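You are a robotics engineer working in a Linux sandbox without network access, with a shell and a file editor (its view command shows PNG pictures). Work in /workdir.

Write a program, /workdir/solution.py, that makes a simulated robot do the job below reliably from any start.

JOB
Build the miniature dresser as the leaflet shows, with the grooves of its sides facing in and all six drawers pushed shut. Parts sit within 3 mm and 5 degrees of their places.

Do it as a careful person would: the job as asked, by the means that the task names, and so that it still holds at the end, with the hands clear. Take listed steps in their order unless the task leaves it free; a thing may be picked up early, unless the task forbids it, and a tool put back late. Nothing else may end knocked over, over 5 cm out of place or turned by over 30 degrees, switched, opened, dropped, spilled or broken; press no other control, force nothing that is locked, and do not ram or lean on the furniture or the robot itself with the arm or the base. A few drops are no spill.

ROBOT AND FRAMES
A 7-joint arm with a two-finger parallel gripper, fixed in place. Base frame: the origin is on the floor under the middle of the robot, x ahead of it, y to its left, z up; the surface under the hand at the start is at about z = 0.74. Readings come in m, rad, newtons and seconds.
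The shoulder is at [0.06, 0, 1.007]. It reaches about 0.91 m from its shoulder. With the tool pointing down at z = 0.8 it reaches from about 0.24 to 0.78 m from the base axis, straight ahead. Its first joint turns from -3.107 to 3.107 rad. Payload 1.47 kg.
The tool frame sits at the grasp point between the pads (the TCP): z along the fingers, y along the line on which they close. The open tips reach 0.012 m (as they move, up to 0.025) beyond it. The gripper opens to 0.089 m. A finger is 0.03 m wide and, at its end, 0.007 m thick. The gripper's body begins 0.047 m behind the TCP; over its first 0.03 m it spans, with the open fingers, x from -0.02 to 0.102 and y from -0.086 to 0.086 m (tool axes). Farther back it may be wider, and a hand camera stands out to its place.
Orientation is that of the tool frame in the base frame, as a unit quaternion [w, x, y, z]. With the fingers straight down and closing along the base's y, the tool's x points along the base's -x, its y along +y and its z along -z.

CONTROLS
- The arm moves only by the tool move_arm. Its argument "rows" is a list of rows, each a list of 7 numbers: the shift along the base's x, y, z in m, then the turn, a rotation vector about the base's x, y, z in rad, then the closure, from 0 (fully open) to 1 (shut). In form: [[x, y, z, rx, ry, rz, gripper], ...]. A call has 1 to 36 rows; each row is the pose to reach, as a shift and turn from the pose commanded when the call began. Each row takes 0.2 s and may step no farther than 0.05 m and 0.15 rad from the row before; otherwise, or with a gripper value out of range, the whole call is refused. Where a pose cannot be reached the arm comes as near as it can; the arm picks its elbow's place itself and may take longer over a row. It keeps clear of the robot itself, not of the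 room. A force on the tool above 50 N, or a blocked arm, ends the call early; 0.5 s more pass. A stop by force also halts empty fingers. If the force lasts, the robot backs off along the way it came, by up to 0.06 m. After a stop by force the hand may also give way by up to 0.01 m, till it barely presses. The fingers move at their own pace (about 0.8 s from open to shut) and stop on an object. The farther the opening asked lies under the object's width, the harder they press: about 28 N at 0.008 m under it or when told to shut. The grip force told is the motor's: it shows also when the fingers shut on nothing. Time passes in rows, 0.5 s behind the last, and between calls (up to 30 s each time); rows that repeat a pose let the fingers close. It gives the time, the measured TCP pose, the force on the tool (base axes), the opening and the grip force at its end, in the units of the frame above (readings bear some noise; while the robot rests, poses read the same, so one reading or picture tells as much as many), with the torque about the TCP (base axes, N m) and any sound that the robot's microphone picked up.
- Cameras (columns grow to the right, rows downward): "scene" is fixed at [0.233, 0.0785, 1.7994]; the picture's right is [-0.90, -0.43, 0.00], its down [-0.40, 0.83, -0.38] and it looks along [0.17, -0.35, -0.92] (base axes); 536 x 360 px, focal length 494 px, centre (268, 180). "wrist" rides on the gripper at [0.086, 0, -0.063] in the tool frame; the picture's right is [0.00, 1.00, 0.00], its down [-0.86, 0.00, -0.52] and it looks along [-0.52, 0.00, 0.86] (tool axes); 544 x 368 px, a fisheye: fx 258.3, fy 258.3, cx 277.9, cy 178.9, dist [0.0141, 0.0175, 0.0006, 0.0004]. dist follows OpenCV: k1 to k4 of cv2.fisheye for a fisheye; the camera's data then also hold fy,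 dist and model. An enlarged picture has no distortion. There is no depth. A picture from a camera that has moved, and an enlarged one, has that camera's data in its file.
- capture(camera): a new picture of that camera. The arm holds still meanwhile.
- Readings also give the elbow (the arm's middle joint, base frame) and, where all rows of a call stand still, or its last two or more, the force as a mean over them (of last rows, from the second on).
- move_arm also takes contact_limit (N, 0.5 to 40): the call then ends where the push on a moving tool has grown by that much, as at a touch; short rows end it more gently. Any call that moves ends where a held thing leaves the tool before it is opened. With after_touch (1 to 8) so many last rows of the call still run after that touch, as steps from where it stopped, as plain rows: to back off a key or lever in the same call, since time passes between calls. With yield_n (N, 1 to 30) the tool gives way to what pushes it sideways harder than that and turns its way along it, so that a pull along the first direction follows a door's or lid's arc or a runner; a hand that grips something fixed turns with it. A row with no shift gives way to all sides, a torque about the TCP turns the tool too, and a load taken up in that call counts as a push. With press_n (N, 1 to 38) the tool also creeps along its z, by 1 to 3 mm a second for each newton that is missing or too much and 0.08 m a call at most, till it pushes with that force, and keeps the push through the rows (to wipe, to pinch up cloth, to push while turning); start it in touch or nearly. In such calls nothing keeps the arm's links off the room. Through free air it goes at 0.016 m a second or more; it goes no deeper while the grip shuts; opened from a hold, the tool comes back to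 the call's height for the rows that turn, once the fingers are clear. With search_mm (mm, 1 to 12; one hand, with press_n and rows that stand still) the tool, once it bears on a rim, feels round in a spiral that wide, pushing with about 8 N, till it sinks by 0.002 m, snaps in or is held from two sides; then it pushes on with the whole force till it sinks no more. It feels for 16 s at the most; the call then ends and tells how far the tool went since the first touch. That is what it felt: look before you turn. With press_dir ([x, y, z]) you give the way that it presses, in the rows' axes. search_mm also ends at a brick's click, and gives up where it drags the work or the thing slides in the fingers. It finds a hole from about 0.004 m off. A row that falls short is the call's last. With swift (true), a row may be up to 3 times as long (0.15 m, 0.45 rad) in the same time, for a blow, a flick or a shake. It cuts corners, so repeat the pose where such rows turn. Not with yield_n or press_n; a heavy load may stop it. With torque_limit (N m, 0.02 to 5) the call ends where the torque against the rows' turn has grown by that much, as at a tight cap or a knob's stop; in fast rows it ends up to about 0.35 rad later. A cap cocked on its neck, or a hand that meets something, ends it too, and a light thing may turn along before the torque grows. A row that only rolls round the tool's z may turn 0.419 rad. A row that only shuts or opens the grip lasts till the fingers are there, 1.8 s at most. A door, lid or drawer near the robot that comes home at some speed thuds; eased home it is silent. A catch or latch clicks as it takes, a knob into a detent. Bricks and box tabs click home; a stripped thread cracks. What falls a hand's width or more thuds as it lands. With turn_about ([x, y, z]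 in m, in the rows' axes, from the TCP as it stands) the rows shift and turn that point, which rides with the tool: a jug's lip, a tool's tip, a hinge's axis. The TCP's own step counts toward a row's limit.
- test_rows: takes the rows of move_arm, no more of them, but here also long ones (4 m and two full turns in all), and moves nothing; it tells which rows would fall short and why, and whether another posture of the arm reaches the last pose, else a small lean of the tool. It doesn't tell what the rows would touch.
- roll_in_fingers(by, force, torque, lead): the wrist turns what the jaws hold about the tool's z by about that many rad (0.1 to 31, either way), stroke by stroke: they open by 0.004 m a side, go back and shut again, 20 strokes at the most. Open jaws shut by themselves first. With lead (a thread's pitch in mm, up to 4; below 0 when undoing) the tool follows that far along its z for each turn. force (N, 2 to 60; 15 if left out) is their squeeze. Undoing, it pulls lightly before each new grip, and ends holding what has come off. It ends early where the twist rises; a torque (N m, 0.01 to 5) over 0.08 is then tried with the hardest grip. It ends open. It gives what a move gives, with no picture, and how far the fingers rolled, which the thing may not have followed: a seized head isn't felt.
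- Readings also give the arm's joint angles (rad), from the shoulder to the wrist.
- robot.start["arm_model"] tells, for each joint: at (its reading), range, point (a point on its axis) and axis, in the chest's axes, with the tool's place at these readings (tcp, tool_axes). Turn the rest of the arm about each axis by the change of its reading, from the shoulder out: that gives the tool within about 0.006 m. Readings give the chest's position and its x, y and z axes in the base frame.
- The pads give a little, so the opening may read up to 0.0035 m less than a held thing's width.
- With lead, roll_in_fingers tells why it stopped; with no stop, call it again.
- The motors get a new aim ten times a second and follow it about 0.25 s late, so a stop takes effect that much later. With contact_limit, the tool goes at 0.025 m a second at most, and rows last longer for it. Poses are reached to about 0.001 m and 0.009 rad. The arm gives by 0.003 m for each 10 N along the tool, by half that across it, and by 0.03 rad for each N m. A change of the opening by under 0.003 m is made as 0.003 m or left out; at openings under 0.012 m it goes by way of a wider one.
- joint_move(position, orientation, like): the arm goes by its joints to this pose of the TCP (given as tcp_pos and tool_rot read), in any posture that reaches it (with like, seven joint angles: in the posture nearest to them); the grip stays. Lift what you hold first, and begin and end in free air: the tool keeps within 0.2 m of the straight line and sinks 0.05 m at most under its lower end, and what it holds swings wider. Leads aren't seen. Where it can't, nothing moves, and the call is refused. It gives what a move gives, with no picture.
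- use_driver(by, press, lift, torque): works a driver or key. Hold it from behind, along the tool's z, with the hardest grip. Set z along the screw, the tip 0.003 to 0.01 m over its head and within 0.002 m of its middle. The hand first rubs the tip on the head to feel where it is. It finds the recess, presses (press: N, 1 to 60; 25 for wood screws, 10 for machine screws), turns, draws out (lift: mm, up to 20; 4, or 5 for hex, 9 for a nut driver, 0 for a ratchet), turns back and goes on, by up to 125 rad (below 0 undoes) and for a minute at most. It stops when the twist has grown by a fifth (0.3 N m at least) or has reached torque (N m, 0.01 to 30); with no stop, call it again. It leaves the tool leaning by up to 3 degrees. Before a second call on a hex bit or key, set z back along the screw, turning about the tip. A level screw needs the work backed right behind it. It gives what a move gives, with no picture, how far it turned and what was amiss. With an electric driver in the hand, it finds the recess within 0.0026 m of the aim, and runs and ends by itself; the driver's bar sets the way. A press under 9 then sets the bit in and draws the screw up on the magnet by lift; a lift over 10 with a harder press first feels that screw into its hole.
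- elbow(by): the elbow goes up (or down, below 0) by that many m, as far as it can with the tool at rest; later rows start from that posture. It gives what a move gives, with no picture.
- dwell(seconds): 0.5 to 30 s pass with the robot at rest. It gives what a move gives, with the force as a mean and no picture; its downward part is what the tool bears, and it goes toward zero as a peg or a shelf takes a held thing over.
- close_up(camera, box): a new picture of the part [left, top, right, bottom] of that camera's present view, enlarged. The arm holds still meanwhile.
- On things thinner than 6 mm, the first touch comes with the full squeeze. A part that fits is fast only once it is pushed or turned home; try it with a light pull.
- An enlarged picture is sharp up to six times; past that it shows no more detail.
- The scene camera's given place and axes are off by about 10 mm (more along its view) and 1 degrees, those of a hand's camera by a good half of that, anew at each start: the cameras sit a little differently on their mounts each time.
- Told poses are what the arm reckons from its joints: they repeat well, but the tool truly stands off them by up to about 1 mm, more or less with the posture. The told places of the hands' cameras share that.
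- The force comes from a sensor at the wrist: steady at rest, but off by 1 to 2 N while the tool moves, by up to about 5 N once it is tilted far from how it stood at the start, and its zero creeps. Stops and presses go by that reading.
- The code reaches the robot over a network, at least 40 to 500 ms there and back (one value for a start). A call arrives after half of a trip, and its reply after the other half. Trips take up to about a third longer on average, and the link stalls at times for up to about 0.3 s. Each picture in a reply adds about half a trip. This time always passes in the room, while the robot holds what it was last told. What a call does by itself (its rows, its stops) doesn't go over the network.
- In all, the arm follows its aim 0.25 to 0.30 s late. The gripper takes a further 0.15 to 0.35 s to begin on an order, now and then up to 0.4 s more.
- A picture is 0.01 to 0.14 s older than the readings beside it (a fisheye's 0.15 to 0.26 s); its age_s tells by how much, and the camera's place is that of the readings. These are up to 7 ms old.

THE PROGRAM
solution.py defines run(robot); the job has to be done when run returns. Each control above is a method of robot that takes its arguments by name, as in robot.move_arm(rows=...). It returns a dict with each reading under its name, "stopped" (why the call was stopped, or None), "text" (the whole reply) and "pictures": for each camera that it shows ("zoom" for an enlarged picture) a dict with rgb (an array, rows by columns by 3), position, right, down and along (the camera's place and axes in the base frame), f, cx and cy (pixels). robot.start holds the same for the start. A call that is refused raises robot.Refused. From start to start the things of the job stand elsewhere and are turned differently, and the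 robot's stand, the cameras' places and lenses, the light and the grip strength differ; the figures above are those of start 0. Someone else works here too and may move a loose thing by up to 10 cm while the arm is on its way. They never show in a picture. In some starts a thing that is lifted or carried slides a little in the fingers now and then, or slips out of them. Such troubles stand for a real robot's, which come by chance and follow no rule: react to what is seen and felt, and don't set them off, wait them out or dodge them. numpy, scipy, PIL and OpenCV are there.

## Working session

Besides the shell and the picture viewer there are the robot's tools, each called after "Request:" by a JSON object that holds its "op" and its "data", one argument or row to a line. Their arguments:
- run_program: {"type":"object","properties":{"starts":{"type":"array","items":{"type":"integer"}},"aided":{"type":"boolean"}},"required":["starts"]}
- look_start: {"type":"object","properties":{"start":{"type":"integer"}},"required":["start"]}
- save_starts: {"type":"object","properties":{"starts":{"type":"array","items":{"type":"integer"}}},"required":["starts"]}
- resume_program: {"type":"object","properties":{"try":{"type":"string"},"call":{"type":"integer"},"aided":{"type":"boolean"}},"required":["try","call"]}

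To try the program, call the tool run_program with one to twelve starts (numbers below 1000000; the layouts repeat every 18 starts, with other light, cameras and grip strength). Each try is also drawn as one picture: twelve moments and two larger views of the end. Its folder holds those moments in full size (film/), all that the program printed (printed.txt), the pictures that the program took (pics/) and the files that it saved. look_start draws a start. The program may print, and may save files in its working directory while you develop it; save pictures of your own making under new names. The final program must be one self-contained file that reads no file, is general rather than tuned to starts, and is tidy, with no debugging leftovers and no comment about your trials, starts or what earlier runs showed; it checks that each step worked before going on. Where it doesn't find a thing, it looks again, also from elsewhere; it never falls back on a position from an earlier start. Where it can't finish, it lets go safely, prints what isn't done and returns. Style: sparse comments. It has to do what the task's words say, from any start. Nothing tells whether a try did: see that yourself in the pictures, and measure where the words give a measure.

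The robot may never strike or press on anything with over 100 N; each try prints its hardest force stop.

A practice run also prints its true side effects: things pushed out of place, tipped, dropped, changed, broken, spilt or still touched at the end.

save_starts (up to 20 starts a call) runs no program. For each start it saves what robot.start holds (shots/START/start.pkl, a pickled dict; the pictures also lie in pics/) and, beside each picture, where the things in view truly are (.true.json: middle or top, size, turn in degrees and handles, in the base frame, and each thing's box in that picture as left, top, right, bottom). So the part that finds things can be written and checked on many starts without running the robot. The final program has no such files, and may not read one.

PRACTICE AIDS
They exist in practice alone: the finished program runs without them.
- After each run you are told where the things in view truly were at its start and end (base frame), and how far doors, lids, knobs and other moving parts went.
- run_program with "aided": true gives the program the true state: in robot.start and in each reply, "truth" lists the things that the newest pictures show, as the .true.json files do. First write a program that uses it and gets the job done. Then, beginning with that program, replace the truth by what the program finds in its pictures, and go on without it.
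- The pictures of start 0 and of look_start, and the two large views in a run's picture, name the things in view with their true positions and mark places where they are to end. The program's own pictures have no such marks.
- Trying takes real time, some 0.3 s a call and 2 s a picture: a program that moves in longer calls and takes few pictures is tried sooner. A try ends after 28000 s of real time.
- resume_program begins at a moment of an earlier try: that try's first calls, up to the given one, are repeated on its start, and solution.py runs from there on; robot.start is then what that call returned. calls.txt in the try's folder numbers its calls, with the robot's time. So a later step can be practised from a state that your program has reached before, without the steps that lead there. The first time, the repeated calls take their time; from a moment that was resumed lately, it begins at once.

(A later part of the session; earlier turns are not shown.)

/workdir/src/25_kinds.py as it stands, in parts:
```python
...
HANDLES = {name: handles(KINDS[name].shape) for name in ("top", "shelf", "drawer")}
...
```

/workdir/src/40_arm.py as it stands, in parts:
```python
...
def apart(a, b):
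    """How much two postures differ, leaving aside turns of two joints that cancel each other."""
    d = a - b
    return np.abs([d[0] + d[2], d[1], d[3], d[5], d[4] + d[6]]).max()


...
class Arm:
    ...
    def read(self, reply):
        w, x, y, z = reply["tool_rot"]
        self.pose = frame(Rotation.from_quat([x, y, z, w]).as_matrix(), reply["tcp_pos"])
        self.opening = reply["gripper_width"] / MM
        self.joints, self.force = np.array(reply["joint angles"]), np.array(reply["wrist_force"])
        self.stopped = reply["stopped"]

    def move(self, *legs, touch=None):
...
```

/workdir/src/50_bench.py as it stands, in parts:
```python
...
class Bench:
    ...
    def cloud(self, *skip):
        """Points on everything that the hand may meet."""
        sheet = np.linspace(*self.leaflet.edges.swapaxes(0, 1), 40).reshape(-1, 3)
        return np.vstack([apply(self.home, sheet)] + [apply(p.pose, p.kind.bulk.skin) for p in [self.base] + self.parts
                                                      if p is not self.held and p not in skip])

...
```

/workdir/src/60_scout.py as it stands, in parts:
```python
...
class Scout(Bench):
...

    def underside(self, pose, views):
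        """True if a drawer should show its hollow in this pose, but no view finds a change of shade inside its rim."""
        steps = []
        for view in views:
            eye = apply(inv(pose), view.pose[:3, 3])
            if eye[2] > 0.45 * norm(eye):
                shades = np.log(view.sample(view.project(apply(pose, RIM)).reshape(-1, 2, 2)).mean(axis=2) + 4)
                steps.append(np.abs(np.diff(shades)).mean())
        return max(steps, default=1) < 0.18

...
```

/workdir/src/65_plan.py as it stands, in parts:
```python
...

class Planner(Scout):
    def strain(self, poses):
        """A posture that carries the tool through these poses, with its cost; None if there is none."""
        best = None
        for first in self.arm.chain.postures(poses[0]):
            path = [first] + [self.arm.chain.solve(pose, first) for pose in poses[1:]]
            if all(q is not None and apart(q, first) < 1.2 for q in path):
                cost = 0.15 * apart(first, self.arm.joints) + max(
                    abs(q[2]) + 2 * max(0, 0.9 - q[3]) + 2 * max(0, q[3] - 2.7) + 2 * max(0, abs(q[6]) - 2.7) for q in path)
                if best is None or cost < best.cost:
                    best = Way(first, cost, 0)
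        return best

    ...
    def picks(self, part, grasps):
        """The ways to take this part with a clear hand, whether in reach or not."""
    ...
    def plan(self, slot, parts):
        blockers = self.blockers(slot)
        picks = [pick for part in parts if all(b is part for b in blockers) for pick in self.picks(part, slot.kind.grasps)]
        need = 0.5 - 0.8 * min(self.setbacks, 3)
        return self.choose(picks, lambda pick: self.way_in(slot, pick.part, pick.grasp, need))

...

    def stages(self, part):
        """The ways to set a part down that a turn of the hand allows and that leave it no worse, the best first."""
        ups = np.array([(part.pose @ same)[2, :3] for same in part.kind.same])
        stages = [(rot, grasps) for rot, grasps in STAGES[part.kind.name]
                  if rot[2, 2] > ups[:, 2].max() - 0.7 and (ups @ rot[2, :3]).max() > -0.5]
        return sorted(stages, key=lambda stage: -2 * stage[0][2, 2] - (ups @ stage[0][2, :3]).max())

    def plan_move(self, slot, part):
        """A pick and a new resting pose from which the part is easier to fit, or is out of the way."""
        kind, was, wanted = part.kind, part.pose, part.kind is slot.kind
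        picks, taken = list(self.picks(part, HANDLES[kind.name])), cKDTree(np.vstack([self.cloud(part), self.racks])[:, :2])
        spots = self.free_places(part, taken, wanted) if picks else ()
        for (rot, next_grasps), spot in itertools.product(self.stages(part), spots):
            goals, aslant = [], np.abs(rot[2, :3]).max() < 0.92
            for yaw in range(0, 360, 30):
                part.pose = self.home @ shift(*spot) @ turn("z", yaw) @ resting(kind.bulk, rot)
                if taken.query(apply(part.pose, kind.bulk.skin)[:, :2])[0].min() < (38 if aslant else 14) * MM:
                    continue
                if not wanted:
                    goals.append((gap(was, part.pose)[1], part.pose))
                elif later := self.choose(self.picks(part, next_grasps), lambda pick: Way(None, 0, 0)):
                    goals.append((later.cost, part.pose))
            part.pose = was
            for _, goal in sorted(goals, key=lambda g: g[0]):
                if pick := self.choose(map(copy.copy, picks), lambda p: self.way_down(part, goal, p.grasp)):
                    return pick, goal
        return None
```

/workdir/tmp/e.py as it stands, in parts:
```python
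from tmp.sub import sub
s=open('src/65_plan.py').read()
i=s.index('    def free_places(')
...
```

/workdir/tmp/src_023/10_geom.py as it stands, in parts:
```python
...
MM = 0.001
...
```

```bash
cd /workdir && python3 - <<'EOF'
from tmp.sub import sub
sub("src/40_arm.py", '''        self.opening = reply["gripper_width"] / MM
        self.joints, self.force = np.array(reply["joint angles"]), np.array(reply["wrist_force"])
        self.stopped = reply["stopped"]
''', '''        self.opening, self.joints = reply["gripper_width"] / MM, np.array(reply["joint angles"])
        self.stopped = reply["stopped"]
''')
sub("src/60_scout.py", '''    def underside(self, pose, views):''', '''    @staticmethod
    def underside(pose, views):''')
sub("src/65_plan.py", '''    def stages(self, part):''', '''    @staticmethod
    def stages(part):''')
sub("src/65_plan.py", '''                cost = 0.15 * apart(first, self.arm.joints) + max(
                    abs(q[2]) + 2 * max(0, 0.9 - q[3]) + 2 * max(0, q[3] - 2.7) + 2 * max(0, abs(q[6]) - 2.7) for q in path)
''', '''                cost = 0.15 * apart(first, self.arm.joints) + max(map(awkward, path))
''')
sub("src/65_plan.py", '''class Planner(Scout):''', '''def awkward(q):
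    return abs(q[2]) + 2 * max(0, 0.9 - q[3]) + 2 * max(0, q[3] - 2.7) + 2 * max(0, abs(q[6]) - 2.7)


class Planner(Scout):''')
sub("src/65_plan.py", '''        picks = [pick for part in parts if all(b is part for b in blockers) for pick in self.picks(part, slot.kind.grasps)]
''', '''        picks = [pick for part in parts if all(b is part for b in blockers)
                 for pick in self.picks(part, slot.kind.grasps)]
''')
sub("src/65_plan.py", '''        picks, taken = list(self.picks(part, HANDLES[kind.name])), cKDTree(np.vstack([self.cloud(part), self.racks])[:, :2])
''', '''        picks = list(self.picks(part, HANDLES[kind.name]))
        taken = cKDTree(np.vstack([self.cloud(part), self.racks])[:, :2])
''')
EOF
grep -n "\.force" dev/*.py src/*.py; ./mk.sh dev/wrap.py && cp -r src tmp/src_032
```

```text
1986 solution.py
```

Request:
{"op": "run_program", "data": {
  "starts": [90,91,92,93,94,95,96,97,98]
}}

```text
start 90: the program ran to its end; ended at 607 s after 338 calls; force stops 0; side effects: none; picture: runs/032_start90/film.png
truly, at the start (base frame, m): dresser side middle [0.506, -0.152, 0.805], turned -135.0 degrees; dresser divider middle [0.552, -0.106, 0.805], turned -135.0 degrees; dresser side middle [0.597, -0.06, 0.805], turned 45.0 degrees; dresser back middle [0.652, -0.129, 0.8], turned -135.0 degrees; dresser top middle [0.45, -0.062, 0.762], turned -135.0 degrees; gallery rail middle [0.576, 0.039, 0.763], turned -135.0 degrees; drawer shelf middle [0.23, -0.279, 0.76], turned -135.0 degrees; drawer shelf middle [0.173, -0.336, 0.76], turned -135.0 degrees; drawer shelf middle [0.117, -0.392, 0.76], turned -135.0 degrees; drawer shelf middle [0.06, -0.449, 0.76], turned -135.0 degrees; miniature drawer middle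 [0.336, -0.493, 0.762], turned -139.0 degrees; miniature drawer middle [0.061, -0.344, 0.76], turned 50.0 degrees; miniature drawer middle [0.2, -0.603, 0.762], turned 15.0 degrees; miniature drawer middle [0.545, -0.204, 0.762], turned 136.0 degrees; miniature drawer middle [0.23, -0.419, 0.762], turned -150.0 degrees; miniature drawer middle [0.094, -0.533, 0.762], turned -85.0 degrees
truly, at the end (base frame, m): dresser side middle [0.477, -0.251, 0.813], turned -135.0 degrees; dresser divider middle [0.434, -0.294, 0.813], turned -135.0 degrees; dresser side middle [0.391, -0.338, 0.813], turned 45.0 degrees; dresser back middle [0.621, -0.088, 0.762], turned -135.0 degrees; dresser top middle [0.313, -0.178, 0.753], turned -165.0 degrees; gallery rail middle [0.576, 0.039, 0.763], turned -135.0 degrees; drawer shelf middle [0.23, -0.279, 0.76], turned -135.0 degrees; drawer shelf middle [0.173, -0.336, 0.76], turned -135.0 degrees; drawer shelf middle [0.117, -0.392, 0.76], turned -135.0 degrees; drawer shelf middle [0.06, -0.449, 0.76], turned -135.0 degrees; miniature drawer middle [0.336, -0.493, 0.762], turned -139.0 degrees; miniature drawer middle [0.061, -0.344, 0.76], turned 49.0 degrees; miniature drawer middle [0.2, -0.603, 0.762], turned 15.0 degrees; miniature drawer middle [0.327, -0.399, 0.762], turned 135.0 degrees; miniature drawer middle [0.23, -0.419, 0.762], turned -150.0 degrees; miniature drawer middle [0.094, -0.533, 0.762], turned -85.0 degrees
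@215 back out back 18
@216 back: the back isn't seen in the fingers
@238 make room back
@255 make room back
@273 make room back
@273 back: no back can be brought to its place
@288 make room back
@288 back: no back can be brought to its place
@300 make room back
@300 back: no back can be brought to its place
@312 make room back
@312 back: no back can be brought to its place
@324 make room back
@324 back: no back can be brought to its place
@336 make room back
@336 back: no back can be brought to its place
@336 Stopped: the back couldn't be fitted.
@336 drift [0.93 0.75] 0.1
@337 Not done: back, top, lower left shelf, lower right shelf, upper left shelf, upper right shelf, bottom left drawer, bottom right drawer, middle left drawer, middle right drawer, upper left drawer, upper right drawer, rail.
@337 t 606.5

start 91: the program ran to its end; ended at 1151 s after 673 calls; force stops 0; side effects: none; picture: runs/032_start91/film.png
truly, at the start (base frame, m): dresser side middle [0.223, 0.576, 0.805], turned -45.0 degrees; dresser divider middle [0.177, 0.622, 0.805], turned -45.0 degrees; dresser side middle [0.131, 0.668, 0.805], turned 135.0 degrees; dresser back middle [0.2, 0.723, 0.8], turned -45.0 degrees; dresser top middle [0.132, 0.521, 0.762], turned -45.0 degrees; gallery rail middle [0.032, 0.647, 0.763], turned -45.0 degrees; drawer shelf middle [0.35, 0.301, 0.76], turned -45.0 degrees; drawer shelf middle [0.407, 0.244, 0.76], turned -45.0 degrees; drawer shelf middle [0.463, 0.187, 0.76], turned -45.0 degrees; drawer shelf middle [0.52, 0.131, 0.76], turned -45.0 degrees; miniature drawer middle [0.625, 0.165, 0.761], turned 104.0 degrees; miniature drawer middle [0.582, 0.371, 0.762], turned -66.0 degrees; miniature drawer middle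 [0.676, 0.249, 0.762], turned -180.0 degrees; miniature drawer middle [0.438, 0.342, 0.762], turned 2.0 degrees; miniature drawer middle [0.276, 0.335, 0.762], turned 110.0 degrees; miniature drawer middle [0.542, 0.226, 0.762], turned -137.0 degrees
truly, at the end (base frame, m): dresser side middle [0.323, 0.551, 0.813], turned -45.0 degrees; dresser divider middle [0.367, 0.508, 0.813], turned -45.0 degrees; dresser side middle [0.41, 0.465, 0.813], turned 135.0 degrees; dresser top middle [0.368, 0.509, 0.863], turned -45.0 degrees; gallery rail middle [0.382, 0.523, 0.874], turned -45.0 degrees; drawer shelf middle [0.389, 0.487, 0.798], turned 135.0 degrees; drawer shelf middle [0.345, 0.53, 0.798], turned 135.0 degrees; drawer shelf middle [0.345, 0.53, 0.83], turned -45.0 degrees; drawer shelf middle [0.39, 0.487, 0.83], turned -45.0 degrees; miniature drawer middle [0.387, 0.484, 0.845], turned -45.0 degrees; miniature drawer middle [0.342, 0.527, 0.813], turned -44.0 degrees; miniature drawer middle [0.386, 0.484, 0.782], turned -45.0 degrees; miniature drawer middle [0.343, 0.527, 0.845], turned -45.0 degrees; miniature drawer middle [0.387, 0.484, 0.813], turned -45.0 degrees; miniature drawer middle [0.342, 0.527, 0.782], turned -45.0 degrees; dresser plinth middle [0.369, 0.51, 0.759], turned -45.0 degrees
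@196 back out divider 4
@203 back out divider 4
@671 drift [0.36 4.19] 0.5
@672 The dresser is built and its drawers are shut.
@672 t 1150.8

start 92: the program ran to its end; ended at 1139 s after 680 calls; force stops 0; side effects: none; picture: runs/032_start92/film.png
truly, at the start (base frame, m): dresser side middle [0.415, 0.35, 0.805], turned -90.0 degrees; dresser divider middle [0.415, 0.415, 0.805], turned -90.0 degrees; dresser side middle [0.415, 0.48, 0.805], turned 90.0 degrees; dresser back middle [0.502, 0.47, 0.8], turned -90.0 degrees; dresser top middle [0.312, 0.375, 0.762], turned -90.0 degrees; gallery rail middle [0.33, 0.535, 0.763], turned -90.0 degrees; drawer shelf middle [0.31, 0.065, 0.76], turned -90.0 degrees; drawer shelf middle [0.31, -0.015, 0.76], turned -90.0 degrees; drawer shelf middle [0.31, -0.095, 0.76], turned -90.0 degrees; drawer shelf middle [0.31, -0.175, 0.76], turned -90.0 degrees; miniature drawer middle [0.518, 0.065, 0.762], turned -151.0 degrees; miniature drawer middle [0.262, 0.138, 0.762], turned 177.0 degrees; miniature drawer middle [0.576, -0.162, 0.76], turned -166.0 degrees; miniature drawer middle [0.413, -0.005, 0.762], turned -164.0 degrees; miniature drawer middle [0.432, -0.229, 0.76], turned -164.0 degrees; miniature drawer middle [0.399, -0.132, 0.762], turned 111.0 degrees
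truly, at the end (base frame, m): dresser side middle [0.47, 0.261, 0.813], turned -90.0 degrees; dresser divider middle [0.47, 0.2, 0.813], turned -90.0 degrees; dresser side middle [0.47, 0.139, 0.813], turned 90.0 degrees; dresser top middle [0.472, 0.2, 0.863], turned -90.0 degrees; gallery rail middle [0.492, 0.2, 0.874], turned -90.0 degrees; drawer shelf middle [0.47, 0.231, 0.83], turned 90.0 degrees; drawer shelf middle [0.47, 0.169, 0.83], turned 90.0 degrees; drawer shelf middle [0.471, 0.169, 0.798], turned 90.0 degrees; drawer shelf middle [0.47, 0.231, 0.798], turned 90.0 degrees; miniature drawer middle [0.466, 0.169, 0.845], turned -89.0 degrees; miniature drawer middle [0.465, 0.231, 0.845], turned -90.0 degrees; miniature drawer middle [0.466, 0.169, 0.782], turned -90.0 degrees; miniature drawer middle [0.466, 0.231, 0.813], turned -90.0 degrees; miniature drawer middle [0.466, 0.231, 0.782], turned -90.0 degrees; miniature drawer middle [0.466, 0.168, 0.813], turned -90.0 degrees; dresser leaflet middle [0.681, 0.213, 0.873], turned -91.0 degrees
@169 back out divider 4
@176 back out divider 4
@394 bottom left drawer: the arm was stopped on its way (stopped in row 8: the held thing left the tool; the commanded pose is now the measured one)
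@574 make room upper right drawer
@647 back out rail 4
@679 drift [0.55 6.68] 0.2
@680 The dresser is built and its drawers are shut.
@680 t 1138.5

start 93: the program ran to its end; ended at 1151 s after 643 calls; force stops 0; side effects: none; picture: runs/032_start93/film.png
truly, at the start (base frame, m): dresser side middle [0.117, 0.612, 0.805], turned -45.0 degrees; dresser divider middle [0.071, 0.658, 0.805], turned -45.0 degrees; dresser side middle [0.025, 0.704, 0.805], turned 135.0 degrees; dresser back middle [0.094, 0.758, 0.8], turned -45.0 degrees; dresser top middle [0.026, 0.556, 0.762], turned -45.0 degrees; gallery rail middle [-0.074, 0.682, 0.763], turned -45.0 degrees; drawer shelf middle [0.244, 0.336, 0.76], turned -45.0 degrees; drawer shelf middle [0.301, 0.279, 0.76], turned -45.0 degrees; drawer shelf middle [0.357, 0.223, 0.76], turned -45.0 degrees; drawer shelf middle [0.414, 0.166, 0.76], turned -45.0 degrees; miniature drawer middle [0.378, 0.476, 0.762], turned 28.0 degrees; miniature drawer middle [0.142, 0.395, 0.762], turned -156.0 degrees; miniature drawer middle [0.459, 0.387, 0.762], turned 20.0 degrees; miniature drawer middle [0.216, 0.256, 0.76], turned 33.0 degrees; miniature drawer middle [0.397, 0.326, 0.762], turned -45.0 degrees; miniature drawer middle [0.546, 0.238, 0.762], turned -20.0 degrees
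truly, at the end (base frame, m): dresser side middle [0.216, 0.589, 0.813], turned -45.0 degrees; dresser divider middle [0.259, 0.546, 0.813], turned -45.0 degrees; dresser side middle [0.302, 0.502, 0.813], turned 135.0 degrees; dresser top middle [0.261, 0.547, 0.863], turned -45.0 degrees; gallery rail middle [0.274, 0.561, 0.874], turned -45.0 degrees; drawer shelf middle [0.281, 0.524, 0.83], turned 135.0 degrees; drawer shelf middle [0.237, 0.568, 0.798], turned 135.0 degrees; drawer shelf middle [0.281, 0.524, 0.798], turned 135.0 degrees; drawer shelf middle [0.237, 0.568, 0.83], turned 135.0 degrees; miniature drawer middle [0.234, 0.565, 0.782], turned -45.0 degrees; miniature drawer middle [0.278, 0.521, 0.782], turned -45.0 degrees; miniature drawer middle [0.234, 0.564, 0.845], turned -44.0 degrees; miniature drawer middle [0.278, 0.521, 0.845], turned -45.0 degrees; miniature drawer middle [0.278, 0.52, 0.813], turned -45.0 degrees; miniature drawer middle [0.234, 0.565, 0.813], turned -45.0 degrees; dresser plinth middle [0.261, 0.548, 0.759], turned -45.0 degrees
@546 upper right drawer: the fingers didn't get hold of the drawer
@640 drift [-2.66  4.39] 0.0
@641 The dresser is built and its drawers are shut.
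@641 t 1150.7

start 94: the program ran to its end; ended at 1148 s after 659 calls; force stops 0; side effects: none; picture: runs/032_start94/film.png
truly, at the start (base frame, m): dresser side middle [0.415, 0.25, 0.805], turned -90.0 degrees; dresser divider middle [0.415, 0.315, 0.805], turned -90.0 degrees; dresser side middle [0.415, 0.38, 0.805], turned 90.0 degrees; dresser back middle [0.502, 0.37, 0.8], turned -90.0 degrees; dresser top middle [0.312, 0.275, 0.762], turned -90.0 degrees; gallery rail middle [0.33, 0.435, 0.763], turned -90.0 degrees; drawer shelf middle [0.31, -0.035, 0.76], turned -90.0 degrees; drawer shelf middle [0.31, -0.115, 0.76], turned -90.0 degrees; drawer shelf middle [0.31, -0.195, 0.76], turned -90.0 degrees; drawer shelf middle [0.31, -0.275, 0.76], turned -90.0 degrees; miniature drawer middle [0.413, -0.069, 0.762], turned -94.0 degrees; miniature drawer middle [0.551, -0.157, 0.762], turned 77.0 degrees; miniature drawer middle [0.551, -0.282, 0.762], turned -85.0 degrees; miniature drawer middle [0.279, 0.081, 0.762], turned -161.0 degrees; miniature drawer middle [0.231, -0.038, 0.759], turned -35.0 degrees; miniature drawer middle [0.392, -0.25, 0.762], turned 175.0 degrees
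truly, at the end (base frame, m): dresser side middle [0.465, 0.161, 0.813], turned -90.0 degrees; dresser divider middle [0.465, 0.1, 0.813], turned -90.0 degrees; dresser side middle [0.466, 0.039, 0.813], turned 90.0 degrees; dresser top middle [0.468, 0.1, 0.863], turned -90.0 degrees; gallery rail middle [0.487, 0.1, 0.874], turned -90.0 degrees; drawer shelf middle [0.467, 0.069, 0.83], turned 90.0 degrees; drawer shelf middle [0.466, 0.068, 0.798], turned 90.0 degrees; drawer shelf middle [0.466, 0.131, 0.798], turned 90.0 degrees; drawer shelf middle [0.466, 0.131, 0.83], turned 90.0 degrees; miniature drawer middle [0.461, 0.131, 0.845], turned -89.0 degrees; miniature drawer middle [0.462, 0.069, 0.782], turned -90.0 degrees; miniature drawer middle [0.462, 0.131, 0.813], turned -90.0 degrees; miniature drawer middle [0.462, 0.069, 0.813], turned -90.0 degrees; miniature drawer middle [0.463, 0.069, 0.845], turned -90.0 degrees; miniature drawer middle [0.462, 0.131, 0.782], turned -90.0 degrees; dresser leaflet middle [0.692, 0.114, 0.873], turned -88.0 degrees
@367 bottom left drawer: the drawer isn't where it was
@559 make room upper right drawer
@658 drift [-0.06  0.85] 0.3
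@659 The dresser is built and its drawers are shut.
@659 t 1148.3

start 95: the program ran to its end; ended at 191 s after 89 calls; force stops 0; side effects: none; picture: runs/032_start95/film.png
truly, at the start (base frame, m): dresser side middle [0.223, 0.576, 0.805], turned -45.0 degrees; dresser divider middle [0.177, 0.622, 0.805], turned -45.0 degrees; dresser side middle [0.131, 0.668, 0.805], turned 135.0 degrees; dresser back middle [0.2, 0.723, 0.8], turned -45.0 degrees; dresser top middle [0.132, 0.521, 0.762], turned -45.0 degrees; gallery rail middle [0.032, 0.647, 0.763], turned -45.0 degrees; drawer shelf middle [0.35, 0.301, 0.76], turned -45.0 degrees; drawer shelf middle [0.407, 0.244, 0.76], turned -45.0 degrees; drawer shelf middle [0.463, 0.187, 0.76], turned -45.0 degrees; drawer shelf middle [0.52, 0.131, 0.76], turned -45.0 degrees; miniature drawer middle [0.506, 0.421, 0.762], turned -45.0 degrees; miniature drawer middle [0.559, 0.379, 0.762], turned -39.0 degrees; miniature drawer middle [0.695, 0.261, 0.762], turned -153.0 degrees; miniature drawer middle [0.236, 0.386, 0.762], turned -79.0 degrees; miniature drawer middle [0.503, 0.29, 0.762], turned -45.0 degrees; miniature drawer middle [0.618, 0.174, 0.762], turned 104.0 degrees
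truly, at the end (base frame, m): dresser side middle [0.223, 0.576, 0.805], turned -45.0 degrees; dresser divider middle [0.177, 0.622, 0.805], turned -45.0 degrees; dresser side middle [0.131, 0.668, 0.805], turned 135.0 degrees; dresser back middle [0.2, 0.723, 0.8], turned -45.0 degrees; dresser top middle [0.132, 0.521, 0.762], turned -45.0 degrees; gallery rail middle [0.032, 0.647, 0.763], turned -45.0 degrees; drawer shelf middle [0.35, 0.301, 0.76], turned -45.0 degrees; drawer shelf middle [0.407, 0.244, 0.76], turned -45.0 degrees; drawer shelf middle [0.463, 0.187, 0.76], turned -45.0 degrees; drawer shelf middle [0.52, 0.131, 0.76], turned -45.0 degrees; miniature drawer middle [0.506, 0.421, 0.762], turned -45.0 degrees; miniature drawer middle [0.559, 0.379, 0.762], turned -39.0 degrees; miniature drawer middle [0.695, 0.261, 0.762], turned -153.0 degrees; miniature drawer middle [0.236, 0.386, 0.762], turned -79.0 degrees; miniature drawer middle [0.503, 0.29, 0.762], turned -45.0 degrees; miniature drawer middle [0.618, 0.174, 0.762], turned 104.0 degrees
@89 trace(None):
                  ~~~~~~~~~~^^^^^^
  File "solution.py", line 523, in trace
    if not self.trace(1):
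           ~~~~~~~~~~^^^
  File "solution.py", line 530, in trace
    self.traces, self.reach, self.rate, self.at = traces, reach, np.vstack(rates), self.d / self.sigma
                                                                 ~~~~~~~~~^^^^^^^
    return _nx.concatenate(arrs, 0, dtype=dtype, casting=casting)
           ~~~~~~~~~~~~~~~^^^^^^^^^^^^^^^^^^^^^^^^^^^^^^^^^^^^^^^
ValueError: need at least one array to concatenate

@89 t 190.5

start 96: the program ran to its end; ended at 2282 s after 1205 calls; force stops 0; side effects: none; picture: runs/032_start96/film.png
truly, at the start (base frame, m): dresser side middle [0.258, 0.541, 0.805], turned -45.0 degrees; dresser divider middle [0.212, 0.587, 0.805], turned -45.0 degrees; dresser side middle [0.166, 0.633, 0.805], turned 135.0 degrees; dresser back middle [0.235, 0.687, 0.8], turned -45.0 degrees; dresser top middle [0.168, 0.486, 0.762], turned -45.0 degrees; gallery rail middle [0.067, 0.612, 0.763], turned -45.0 degrees; drawer shelf middle [0.385, 0.265, 0.76], turned -45.0 degrees; drawer shelf middle [0.442, 0.209, 0.76], turned -45.0 degrees; drawer shelf middle [0.499, 0.152, 0.76], turned -45.0 degrees; drawer shelf middle [0.555, 0.095, 0.76], turned -45.0 degrees; miniature drawer middle [0.285, 0.32, 0.762], turned -104.0 degrees; miniature drawer middle [0.535, 0.409, 0.762], turned -166.0 degrees; miniature drawer middle [0.728, 0.236, 0.762], turned -51.0 degrees; miniature drawer middle [0.443, 0.303, 0.762], turned 55.0 degrees; miniature drawer middle [0.556, 0.285, 0.762], turned -88.0 degrees; miniature drawer middle [0.581, 0.195, 0.762], turned 134.0 degrees
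truly, at the end (base frame, m): dresser side middle [0.36, 0.518, 0.813], turned -46.0 degrees; dresser divider middle [0.402, 0.474, 0.813], turned -46.0 degrees; dresser side middle [0.444, 0.43, 0.813], turned 134.0 degrees; dresser top middle [0.403, 0.476, 0.863], turned -46.0 degrees; gallery rail middle [0.417, 0.489, 0.874], turned -46.0 degrees; drawer shelf middle [0.424, 0.452, 0.83], turned 134.0 degrees; drawer shelf middle [0.381, 0.497, 0.83], turned 134.0 degrees; drawer shelf middle [0.381, 0.497, 0.798], turned 134.0 degrees; drawer shelf middle [0.424, 0.452, 0.798], turned 134.0 degrees; miniature drawer middle [0.42, 0.449, 0.782], turned -46.0 degrees; miniature drawer middle [0.378, 0.494, 0.845], turned -46.0 degrees; miniature drawer middle [0.42, 0.448, 0.845], turned -46.0 degrees; miniature drawer middle [0.42, 0.449, 0.813], turned -46.0 degrees; miniature drawer middle [0.378, 0.494, 0.782], turned -46.0 degrees; miniature drawer middle [0.378, 0.494, 0.813], turned -46.0 degrees; dresser plinth middle [0.404, 0.476, 0.759], turned -46.0 degrees
@209 back out back 4
@225 back out back 4
@241 back out back 4
@257 back out back 4
@273 back out back 4
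@289 back out back 4
@305 back out back 4
@321 back out back 4
@322 back out back 18
@323 back: it doesn't go in
@662 middle right drawer: the arm was stopped on its way (stopped in row 26: the held thing left the tool; the commanded pose is now the measured one)
@729 make room middle right drawer
@747 make room middle right drawer
@767 make room middle right drawer
@782 make room middle right drawer
@797 make room middle right drawer
@812 make room middle right drawer
@827 make room middle right drawer
@842 make room middle right drawer
@857 make room middle right drawer
@857 middle right drawer: no drawer can be brought to its place
@963 make room middle right drawer
@1058 upper right drawer: the drawer isn't where it was
@1083 upper right drawer: the arm was stopped on its way (stopped in row 8: the held thing left the tool; the commanded pose is now the measured one)
@1107 upper right drawer: the arm was stopped on its way (stopped in row 13: the held thing left the tool; the commanded pose is now the measured one)
@1202 drift [-0.87  4.99] -1.4
@1205 The dresser is built and its drawers are shut.
@1205 t 2282.3

start 97: the program ran to its end; ended at 1199 s after 702 calls; force stops 0; side effects: none; picture: runs/032_start97/film.png
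truly, at the start (base frame, m): dresser side middle [0.415, 0.2, 0.805], turned -90.0 degrees; dresser divider middle [0.415, 0.265, 0.805], turned -90.0 degrees; dresser side middle [0.415, 0.33, 0.805], turned 90.0 degrees; dresser back middle [0.502, 0.32, 0.8], turned -90.0 degrees; dresser top middle [0.312, 0.225, 0.762], turned -90.0 degrees; gallery rail middle [0.33, 0.385, 0.763], turned -90.0 degrees; drawer shelf middle [0.31, -0.085, 0.76], turned -90.0 degrees; drawer shelf middle [0.31, -0.165, 0.76], turned -90.0 degrees; drawer shelf middle [0.31, -0.245, 0.76], turned -90.0 degrees; drawer shelf middle [0.31, -0.325, 0.76], turned -90.0 degrees; miniature drawer middle [0.492, -0.092, 0.762], turned 48.0 degrees; miniature drawer middle [0.52, -0.276, 0.762], turned 178.0 degrees; miniature drawer middle [0.445, -0.383, 0.759], turned 32.0 degrees; miniature drawer middle [0.294, 0.076, 0.762], turned 62.0 degrees; miniature drawer middle [0.402, -0.14, 0.762], turned -100.0 degrees; miniature drawer middle [0.386, -0.247, 0.762], turned 27.0 degrees
truly, at the end (base frame, m): dresser side middle [0.465, 0.111, 0.813], turned -90.0 degrees; dresser divider middle [0.465, 0.05, 0.813], turned -90.0 degrees; dresser side middle [0.465, -0.011, 0.813], turned 90.0 degrees; dresser top middle [0.467, 0.05, 0.863], turned -90.0 degrees; gallery rail middle [0.486, 0.05, 0.874], turned -90.0 degrees; drawer shelf middle [0.466, 0.081, 0.83], turned 90.0 degrees; drawer shelf middle [0.466, 0.019, 0.798], turned 90.0 degrees; drawer shelf middle [0.466, 0.081, 0.798], turned 90.0 degrees; drawer shelf middle [0.466, 0.019, 0.83], turned 90.0 degrees; miniature drawer middle [0.461, 0.081, 0.813], turned -90.0 degrees; miniature drawer middle [0.461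, 0.082, 0.845], turned -90.0 degrees; miniature drawer middle [0.461, 0.019, 0.845], turned -90.0 degrees; miniature drawer middle [0.46, 0.02, 0.782], turned -90.0 degrees; miniature drawer middle [0.461, 0.019, 0.813], turned -90.0 degrees; miniature drawer middle [0.461, 0.082, 0.782], turned -90.0 degrees; dresser leaflet middle [0.68, 0.05, 0.873], turned -90.0 degrees
@197 back out divider 4
@231 back out back 4
@420 bottom left drawer: the fingers didn't get hold of the drawer
@701 drift [-0.5   0.02] -0.0
@702 The dresser is built and its drawers are shut.
@702 t 1199.0

start 98: the program ran to its end; ended at 1608 s after 872 calls; force stops 0; side effects: none; picture: runs/032_start98/film.png
truly, at the start (base frame, m): dresser side middle [0.293, 0.576, 0.805], turned -45.0 degrees; dresser divider middle [0.247, 0.622, 0.805], turned -45.0 degrees; dresser side middle [0.202, 0.668, 0.805], turned 135.0 degrees; dresser back middle [0.27, 0.723, 0.8], turned -45.0 degrees; dresser top middle [0.203, 0.521, 0.762], turned -45.0 degrees; gallery rail middle [0.103, 0.647, 0.763], turned -45.0 degrees; drawer shelf middle [0.421, 0.301, 0.76], turned -45.0 degrees; drawer shelf middle [0.477, 0.244, 0.76], turned -45.0 degrees; drawer shelf middle [0.534, 0.187, 0.76], turned -45.0 degrees; drawer shelf middle [0.59, 0.131, 0.76], turned -45.0 degrees; miniature drawer middle [0.391, 0.646, 0.762], turned 139.0 degrees; miniature drawer middle [0.663, 0.374, 0.762], turned -39.0 degrees; miniature drawer middle [0.776, 0.251, 0.762], turned 43.0 degrees; miniature drawer middle [0.476, 0.374, 0.762], turned 154.0 degrees; miniature drawer middle [0.599, 0.291, 0.762], turned 51.0 degrees; miniature drawer middle [0.662, 0.221, 0.762], turned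 -9.0 degrees
truly, at the end (base frame, m): dresser side middle [0.393, 0.551, 0.813], turned -46.0 degrees; dresser divider middle [0.436, 0.507, 0.813], turned -46.0 degrees; dresser side middle [0.479, 0.464, 0.813], turned 134.0 degrees; dresser top middle [0.438, 0.509, 0.863], turned -46.0 degrees; gallery rail middle [0.451, 0.522, 0.874], turned -46.0 degrees; drawer shelf middle [0.458, 0.486, 0.83], turned 134.0 degrees; drawer shelf middle [0.415, 0.53, 0.83], turned 134.0 degrees; drawer shelf middle [0.458, 0.486, 0.798], turned 134.0 degrees; drawer shelf middle [0.415, 0.53, 0.798], turned 134.0 degrees; miniature drawer middle [0.411, 0.527, 0.845], turned -46.0 degrees; miniature drawer middle [0.412, 0.527, 0.813], turned -46.0 degrees; miniature drawer middle [0.454, 0.482, 0.845], turned -46.0 degrees; miniature drawer middle [0.455, 0.483, 0.813], turned -46.0 degrees; miniature drawer middle [0.411, 0.527, 0.782], turned -46.0 degrees; miniature drawer middle [0.455, 0.482, 0.782], turned -46.0 degrees; dresser plinth middle [0.438, 0.509, 0.759], turned -46.0 degrees
@236 make room back
@236 back: no back can be brought to its place
@293 back: there is no free way
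@335 back out back 4
@639 make room middle right drawer
@689 make room upper left drawer
@743 make room upper right drawer
@818 back out rail 4
@825 back out rail 4
@832 back out rail 4
@839 back out rail 4
@871 drift [-0.11  1.86] -0.6
@872 The dresser is built and its drawers are shut.
@872 t 1607.4
```

```bash
cd /workdir && diff -rq src tmp/src_032; echo "--- 90"; awk '/== back mark/{f=1} f' runs/032_start90/log.txt | head -48 | cut -c1-230
```

```text
--- 90
== back mark 189 t=372
  take back[-270.   35.   31.][ 4. -0. -0.] cost 0.12 room 9 g [-31.   0. 102.] [ 0.  0. -1.] [-0.15  0.5  -0.01  1.54 -0.04  1.05 -0.92]
  route slack 1.03 z 140
  [190] move_arm rows=10 lim=None t=375.6 p=[ 668.2 -101.2  909.6] F=[-0.2  0.8 -0.1] w=56.3 q=[-0.14  0.51 -0.01  1.53 -0.04  1.06 -0.92] 
   OFF [ 0.14  1.79 -0.52] 0.4484575739862075
  [191] move_arm rows=1 lim=None t=377.1 p=[ 668.3 -102.6  910.3] F=[-0.4  0.8 -0.1] w=22.3 q=[-0.14  0.5  -0.01  1.54 -0.04  1.05 -0.92] 
  fit 54 @193 back: d=[ 0.   -0.77  0.  ][ 0.62 -0.    0.03] sup=0.62 bal=0.52 ev=58 n=269
  fit 55 @193 back: d=[ 0.07  0.   -0.05][-0.   0.1  0. ] sup=0.63 bal=0.54 ev=60 n=269
  [194] move_arm rows=12 lim=6.0 t=382.1 p=[ 669.7 -105.   850. ] F=[-0.5  0.6  0.2] w=22.3 q=[-0.14  0.57 -0.02  1.61 -0.05  0.9  -0.92] 
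  [195] move_arm rows=1 lim=None t=383.6 p=[ 669.7 -104.9  850.2] F=[-0.4  0.7  0.2] w=4.0 q=[-0.14  0.57 -0.01  1.61 -0.05  0.9  -0.92] 
  [196] move_arm rows=5 lim=None t=385.3 p=[ 669.5 -104.6  875.9] F=[-0.5  0.5 -0.3] w=4.0 q=[-0.14  0.54 -0.01  1.58 -0.05  0.96 -0.92] 
  fit 56 @198 back held: d=[-0.   -0.27 -0.  ][ 1.43 -0.01 -0.5 ] sup=0.45 bal=0.34 ev=13 n=112
  fit 57 @198 back held: d=[-0.02 -0.   -0.05][ 0.   -0.01 -0.  ] sup=0.45 bal=0.33 ev=12 n=111
  fit 58 @198 back held: d=[-0.   -0.27 -0.  ][ 1.43 -0.01 -0.5 ] sup=0.45 bal=0.34 ev=13 n=112
  fit 59 @198 back held: d=[-0.14 -0.   -0.05][ 0.   -0.17 -0.  ] sup=0.46 bal=0.34 ev=14 n=114
  route slack 1.24 z 160
  [199] move_arm rows=10 lim=None t=389.9 p=[ 490.7 -304.   928.1] F=[-0.5  0.7 -0.3] w=4.0 q=[-0.48  0.21 -0.14  1.9   0.03  1.01 -1.42] 
  [200] move_arm rows=2 lim=None t=391.1 p=[ 477.8 -295.3  889.1] F=[-0.2  0.6  6.2] w=4.0 q=[-0.48  0.21 -0.14  2.03  0.03  0.88 -1.42] 
   OFF [ 0.96 -0.95  3.99] 0.49851604095273905
  fit 60 @202 back held: d=[-0.   -0.23 -0.  ][ 1.14 -0.   -0.24] sup=0.41 bal=0.31 ev=7 n=86
  fit 61 @202 back held: d=[ 0.2  -0.    0.08][ 0.    0.28 -0.  ] sup=0.40 bal=0.33 ev=7 n=87
  fit 62 @202 back held: d=[-0.   -0.23 -0.  ][ 1.14 -0.   -0.24] sup=0.41 bal=0.31 ev=7 n=86
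  fit 63 @202 back held: d=[ 0.31 -0.   -0.  ][ 0.   0.4 -0. ] sup=0.40 bal=0.34 ev=7 n=90
  fit 64 @202 base+: d=[ 0.11  0.41 -0.15][-0.01 -0.08  0.03] sup=0.73 bal=0.68 ev=82 n=303
  gauge True 30.4 31.2
  [203] move_arm rows=6 lim=6.0 t=394.3 p=[ 478.3 -295.5  889. ] F=[-0.3  0.8  0.6] w=4.0 q=[-0.48  0.21 -0.14  2.02  0.03  0.88 -1.42] STOP stopped in row 4: the force on the tool changed by as much as was asked; the commanded po
  fit 65 @205 back held: d=[-0.   -0.37 -0.  ][ 1.24  0.   -0.16] sup=0.40 bal=0.30 ev=7 n=89
  fit 66 @205 back held: d=[ 0.12 -0.   -0.11][ 0.    0.28 -0.  ] sup=0.40 bal=0.34 ev=8 n=96
  fit 67 @205 back held: d=[-0.   -0.37 -0.  ][ 1.24  0.   -0.16] sup=0.40 bal=0.30 ev=7 n=89
  fit 68 @205 back held: d=[ 0.49 -0.   -0.14][ 0.    0.82 -0.  ] sup=0.38 bal=0.33 ev=7 n=95
  fit 69 @205 base+: d=[ 0.3  -0.13 -0.18][-0.   -0.09 -0.02] sup=0.73 bal=0.68 ev=80 n=298
  gauge True 31.1 31.6
  [206] move_arm rows=6 lim=6.0 t=397.4 p=[ 477.3 -296.   889.2] F=[-1.   0.8  1. ] w=4.0 q=[-0.48  0.22 -0.14  2.01  0.03  0.9  -1.42] STOP stopped in row 3: the force on the tool changed by as much as was asked; the commanded po
  fit 70 @208 back held: d=[-0.   -0.37 -0.  ][ 1.48  0.   -0.15] sup=0.39 bal=0.29 ev=6 n=90
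  fit 71 @208 back held: d=[ 0.14 -0.   -0.08][ 0.    0.31 -0.  ] sup=0.40 bal=0.34 ev=7 n=94
  fit 72 @208 back held: d=[-0.   -0.37 -0.  ][ 1.48  0.   -0.15] sup=0.39 bal=0.29 ev=6 n=90
  fit 73 @208 back held: d=[ 0.17 -0.   -0.11][ 0.    0.39 -0.  ] sup=0.40 bal=0.35 ev=7 n=93
  fit 74 @208 base+: d=[-0.01 -0.01 -0.17][-0.   -0.09 -0.01] sup=0.74 bal=0.69 ev=86 n=311
  gauge True 30.9 31.5
  [209] move_arm rows=6 lim=6.0 t=400.5 p=[ 476.7 -295.6  888.9] F=[-0.7  0.9  0.5] w=4.0 q=[-0.48  0.21 -0.14  2.02  0.03  0.89 -1.42] STOP stopped in row 4: the force on the tool changed by as much as was asked; the commanded po
  fit 75 @211 back held: d=[-0.   -0.41  0.  ][ 1.53 -0.   -0.  ] sup=0.42 bal=0.35 ev=9 n=91
  fit 76 @211 back held: d=[0.01 0.   0.08][ 0.   -0.05  0.  ] sup=0.42 bal=0.36 ev=8 n=93
  fit 77 @211 back held: d=[-0.   -0.41  0.  ][ 1.53 -0.   -0.  ] sup=0.42 bal=0.35 ev=9 n=91
  fit 78 @211 back held: d=[-0.01  0.    0.02][ 0.   -0.16  0.  ] sup=0.42 bal=0.36 ev=8 n=91
  fit 79 @211 base+: d=[-0.35 -0.02 -0.2 ][-0.01 -0.09  0.01] sup=0.73 bal=0.67 ev=82 n=299
  gauge True 31.1 31.2
  [212] move_arm rows=6 lim=6.0 t=403.6 p=[ 477.8 -295.2  889. ] F=[-1.   0.9  0.4] w=4.0 q=[-0.48  0.21 -0.14  2.03  0.03  0.88 -1.41] STOP stopped in row 3: the force on the tool changed by as much as was asked; the commanded po
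  [213] move_arm rows=33 lim=5.0 t=405.4 p=[ 478.2 -295.4  889. ] F=[-0.7  1.1  0.9] w=4.0 q=[-0.48  0.21 -0.14  2.02  0.03  0.89 -1.42] STOP stopped in row 6: the force on the tool changed by as much as was asked; the commanded p
```

```bash
cd /workdir && echo "--- 95"; grep -v "^  \[" runs/032_start95/log.txt | grep -v "^  fit\|route" | tail -22 | cut -c1-200
```

```text
--- 95
    judge drawer[417. -55.  -7.][-173.   48.    0.] 0.44 views 2 like 0.62
    judge drawer[ 216. -149.    9.][87. -5.  4.] 0.44 views 6 like 0.74
    judge drawer[412. -64.  -7.][  0.   1. 149.] 0.71 views 2 like 0.62
    judge drawer[410. -68. -10.][-12.   9.  58.] 0.39 views 2 like 0.58
    identify drawer[412. -64.  -7.][  0.   1. 149.] same=True
    judge drawer[412. -64.  -7.][  0.   0. 149.] 0.70 views 2 like 0.61
    identify back[-271.   36.   31.][  0. 180.   5.] same=True
    judge back[-271.   35.   32.][  0. 180.   5.] 0.60 views 4 like 0.72
!! trace(None):
                  ~~~~~~~~~~^^^^^^
  File "solution.py", line 523, in trace
    if not self.trace(1):
           ~~~~~~~~~~^^^
  File "solution.py", line 530, in trace
    self.traces, self.reach, self.rate, self.at = traces, reach, np.vstack(rates), self.d / self.sigma
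                                                                 ~~~~~~~~~^^^^^^^
    return _nx.concatenate(arrs, 0, dtype=dtype, casting=casting)
           ~~~~~~~~~~~~~~~^^^^^^^^^^^^^^^^^^^^^^^^^^^^^^^^^^^^^^^
ValueError: need at least one array to concatenate

!! t 190.5
```

```bash
cd /workdir && awk '/== back mark/{f=1} f' runs/032_start90/log.txt | sed -n 49,80p | cut -c1-200; python3 - <<'EOF'
import cv2,numpy as np,glob
fs=['runs/032_start90/fit_%03d_0.jpg'%k for k in (55,59,64,79)]
ims=[cv2.imread(f) for f in fs]
ims=[(255*(i/255)**0.7).astype(np.uint8) for i in ims]
cv2.imwrite('tmp/m.png',np.vstack([np.hstack(ims[:2]),np.hstack(ims[2:])]))
EOF
```

```text
  fit 80 @215 back held: d=[-0.   -0.31 -0.  ][ 1.2  -0.   -0.25] sup=0.38 bal=0.30 ev=6 n=83
  fit 81 @215 back held: d=[ 0.16 -0.   -0.08][ 0.    0.33 -0.  ] sup=0.34 bal=0.29 ev=4 n=93
  fit 82 @215 back held: d=[-0.   -0.31 -0.  ][ 1.2  -0.   -0.25] sup=0.38 bal=0.30 ev=6 n=83
  fit 83 @215 back held: d=[ 0.4  -0.   -0.12][ 0.    0.68 -0.  ] sup=0.34 bal=0.31 ev=4 n=94
!! back out back 18
  [216] move_arm rows=1 lim=None t=407.9 p=[ 478.3 -295.5  889. ] F=[-0.6  1.1  0.2] w=4.0 q=[-0.48  0.21 -0.14  2.02  0.03  0.89 -1.42] 
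!! back: the back isn't seen in the fingers
  fit 84 @218 back held: d=[-0.01 -0.36 -0.  ][ 1.42 -0.   -0.2 ] sup=0.36 bal=0.30 ev=6 n=108
  fit 85 @218 back held: d=[-0.16 -0.   -0.18][ 0.   -0.15  0.  ] sup=0.36 bal=0.33 ev=6 n=109
  fit 86 @218 back held: d=[-0.01 -0.36 -0.  ][ 1.42 -0.   -0.2 ] sup=0.36 bal=0.30 ev=6 n=108
  fit 87 @218 back held: d=[-0.23 -0.   -0.11][ 0.   -0.16  0.  ] sup=0.36 bal=0.33 ev=6 n=109
  set down [-269.49   38.53  -19.59]
  route slack 1.24 z 160
  [219] move_arm rows=10 lim=None t=412.8 p=[ 669.5 -104.2  928.5] F=[-0.6  0.7 -0.2] w=4.0 q=[-0.15  0.47 -0.    1.54 -0.07  1.05 -0.9 ] 
  [220] move_arm rows=2 lim=None t=413.9 p=[ 670.5 -105.2  879.3] F=[-0.7  1.1  5.3] w=4.0 q=[-0.15  0.52 -0.01  1.61 -0.07  0.93 -0.89] 
   OFF [ 0.65 -0.34  4.27] 0.2679328153966241
  fit 88 @222 back held: d=[ 0.  -0.5  0. ][ 2.06 -0.01 -0.13] sup=0.47 bal=0.32 ev=14 n=118
  fit 89 @222 back held: d=[ 0.09 -0.    0.29][ 0.   -0.05 -0.  ] sup=0.47 bal=0.37 ev=14 n=111
  fit 90 @222 back held: d=[ 0.  -0.5  0. ][ 2.06 -0.01 -0.13] sup=0.47 bal=0.32 ev=14 n=118
  fit 91 @222 back held: d=[ 0.15 -0.    0.24][ 0.   -0.08 -0.  ] sup=0.47 bal=0.37 ev=14 n=114
  [223] move_arm rows=14 lim=4.0 t=416.8 p=[ 670.  -105.2  879.2] F=[-0.8  1.   0.6] w=4.0 q=[-0.15  0.52 -0.01  1.62 -0.07  0.92 -0.89] STOP stopped in row 3: the force on the tool changed by as much
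  [224] move_arm rows=1 lim=None t=418.6 p=[ 669.7 -104.3  878.7] F=[-0.7  0.9  0.2] w=12.1 q=[-0.14  0.52 -0.01  1.61 -0.08  0.93 -0.89] 
  [225] move_arm rows=8 lim=None t=420.9 p=[665.3 -99.9 938.8] F=[-0.4  0.7  0. ] w=12.1 q=[-0.14  0.44 -0.    1.55 -0.07  1.06 -0.89] 
  [226] move_arm rows=4 lim=None t=422.5 p=[ 677.7 -123.8  959.8] F=[-0.5  0.8 -0.1] w=12.1 q=[-0.47  0.39  0.16  1.67  0.53  0.91 -1.41] 
  [227] move_arm rows=1 lim=None t=424.2 p=[ 677.5 -123.8  959.8] F=[-0.5  1.1 -0.2] w=88.4 q=[-0.47  0.39  0.16  1.67  0.53  0.92 -1.41] 
  [230] move_arm rows=5 lim=None t=427.3 p=[ 581.3 -220.   960.3] F=[-0.1  1.  -0.3] w=88.4 q=[-0.66  0.25  0.09  1.84  0.59  1.02 -1.67] 
  [233] move_arm rows=4 lim=None t=430.3 p=[ 580.2 -106.5  959.9] F=[-0.1  1.1  0. ] w=88.4 q=[-0.53  0.08  0.18  2.08  0.64  0.86 -1.54] 
    judge top[-174. -156.   -6.][ 0.  0. -0.] 0.57 views 1 like 0.87
    judge drawer[-136.   12.   -7.][  0.  -1. -89.] 0.74 views 3 like 0.59
    judge rail[-334. -138.   -6.][-1. -0. -0.] 0.71 views 3 like 0.66
    judge back[-276.  -16.   -7.][   1.  127. -128.] 0.61 views 3 like 0.50
    judge back[-180. -174.  -20.][   0.  131. -123.] 0.40 views 1 like 0.32
```

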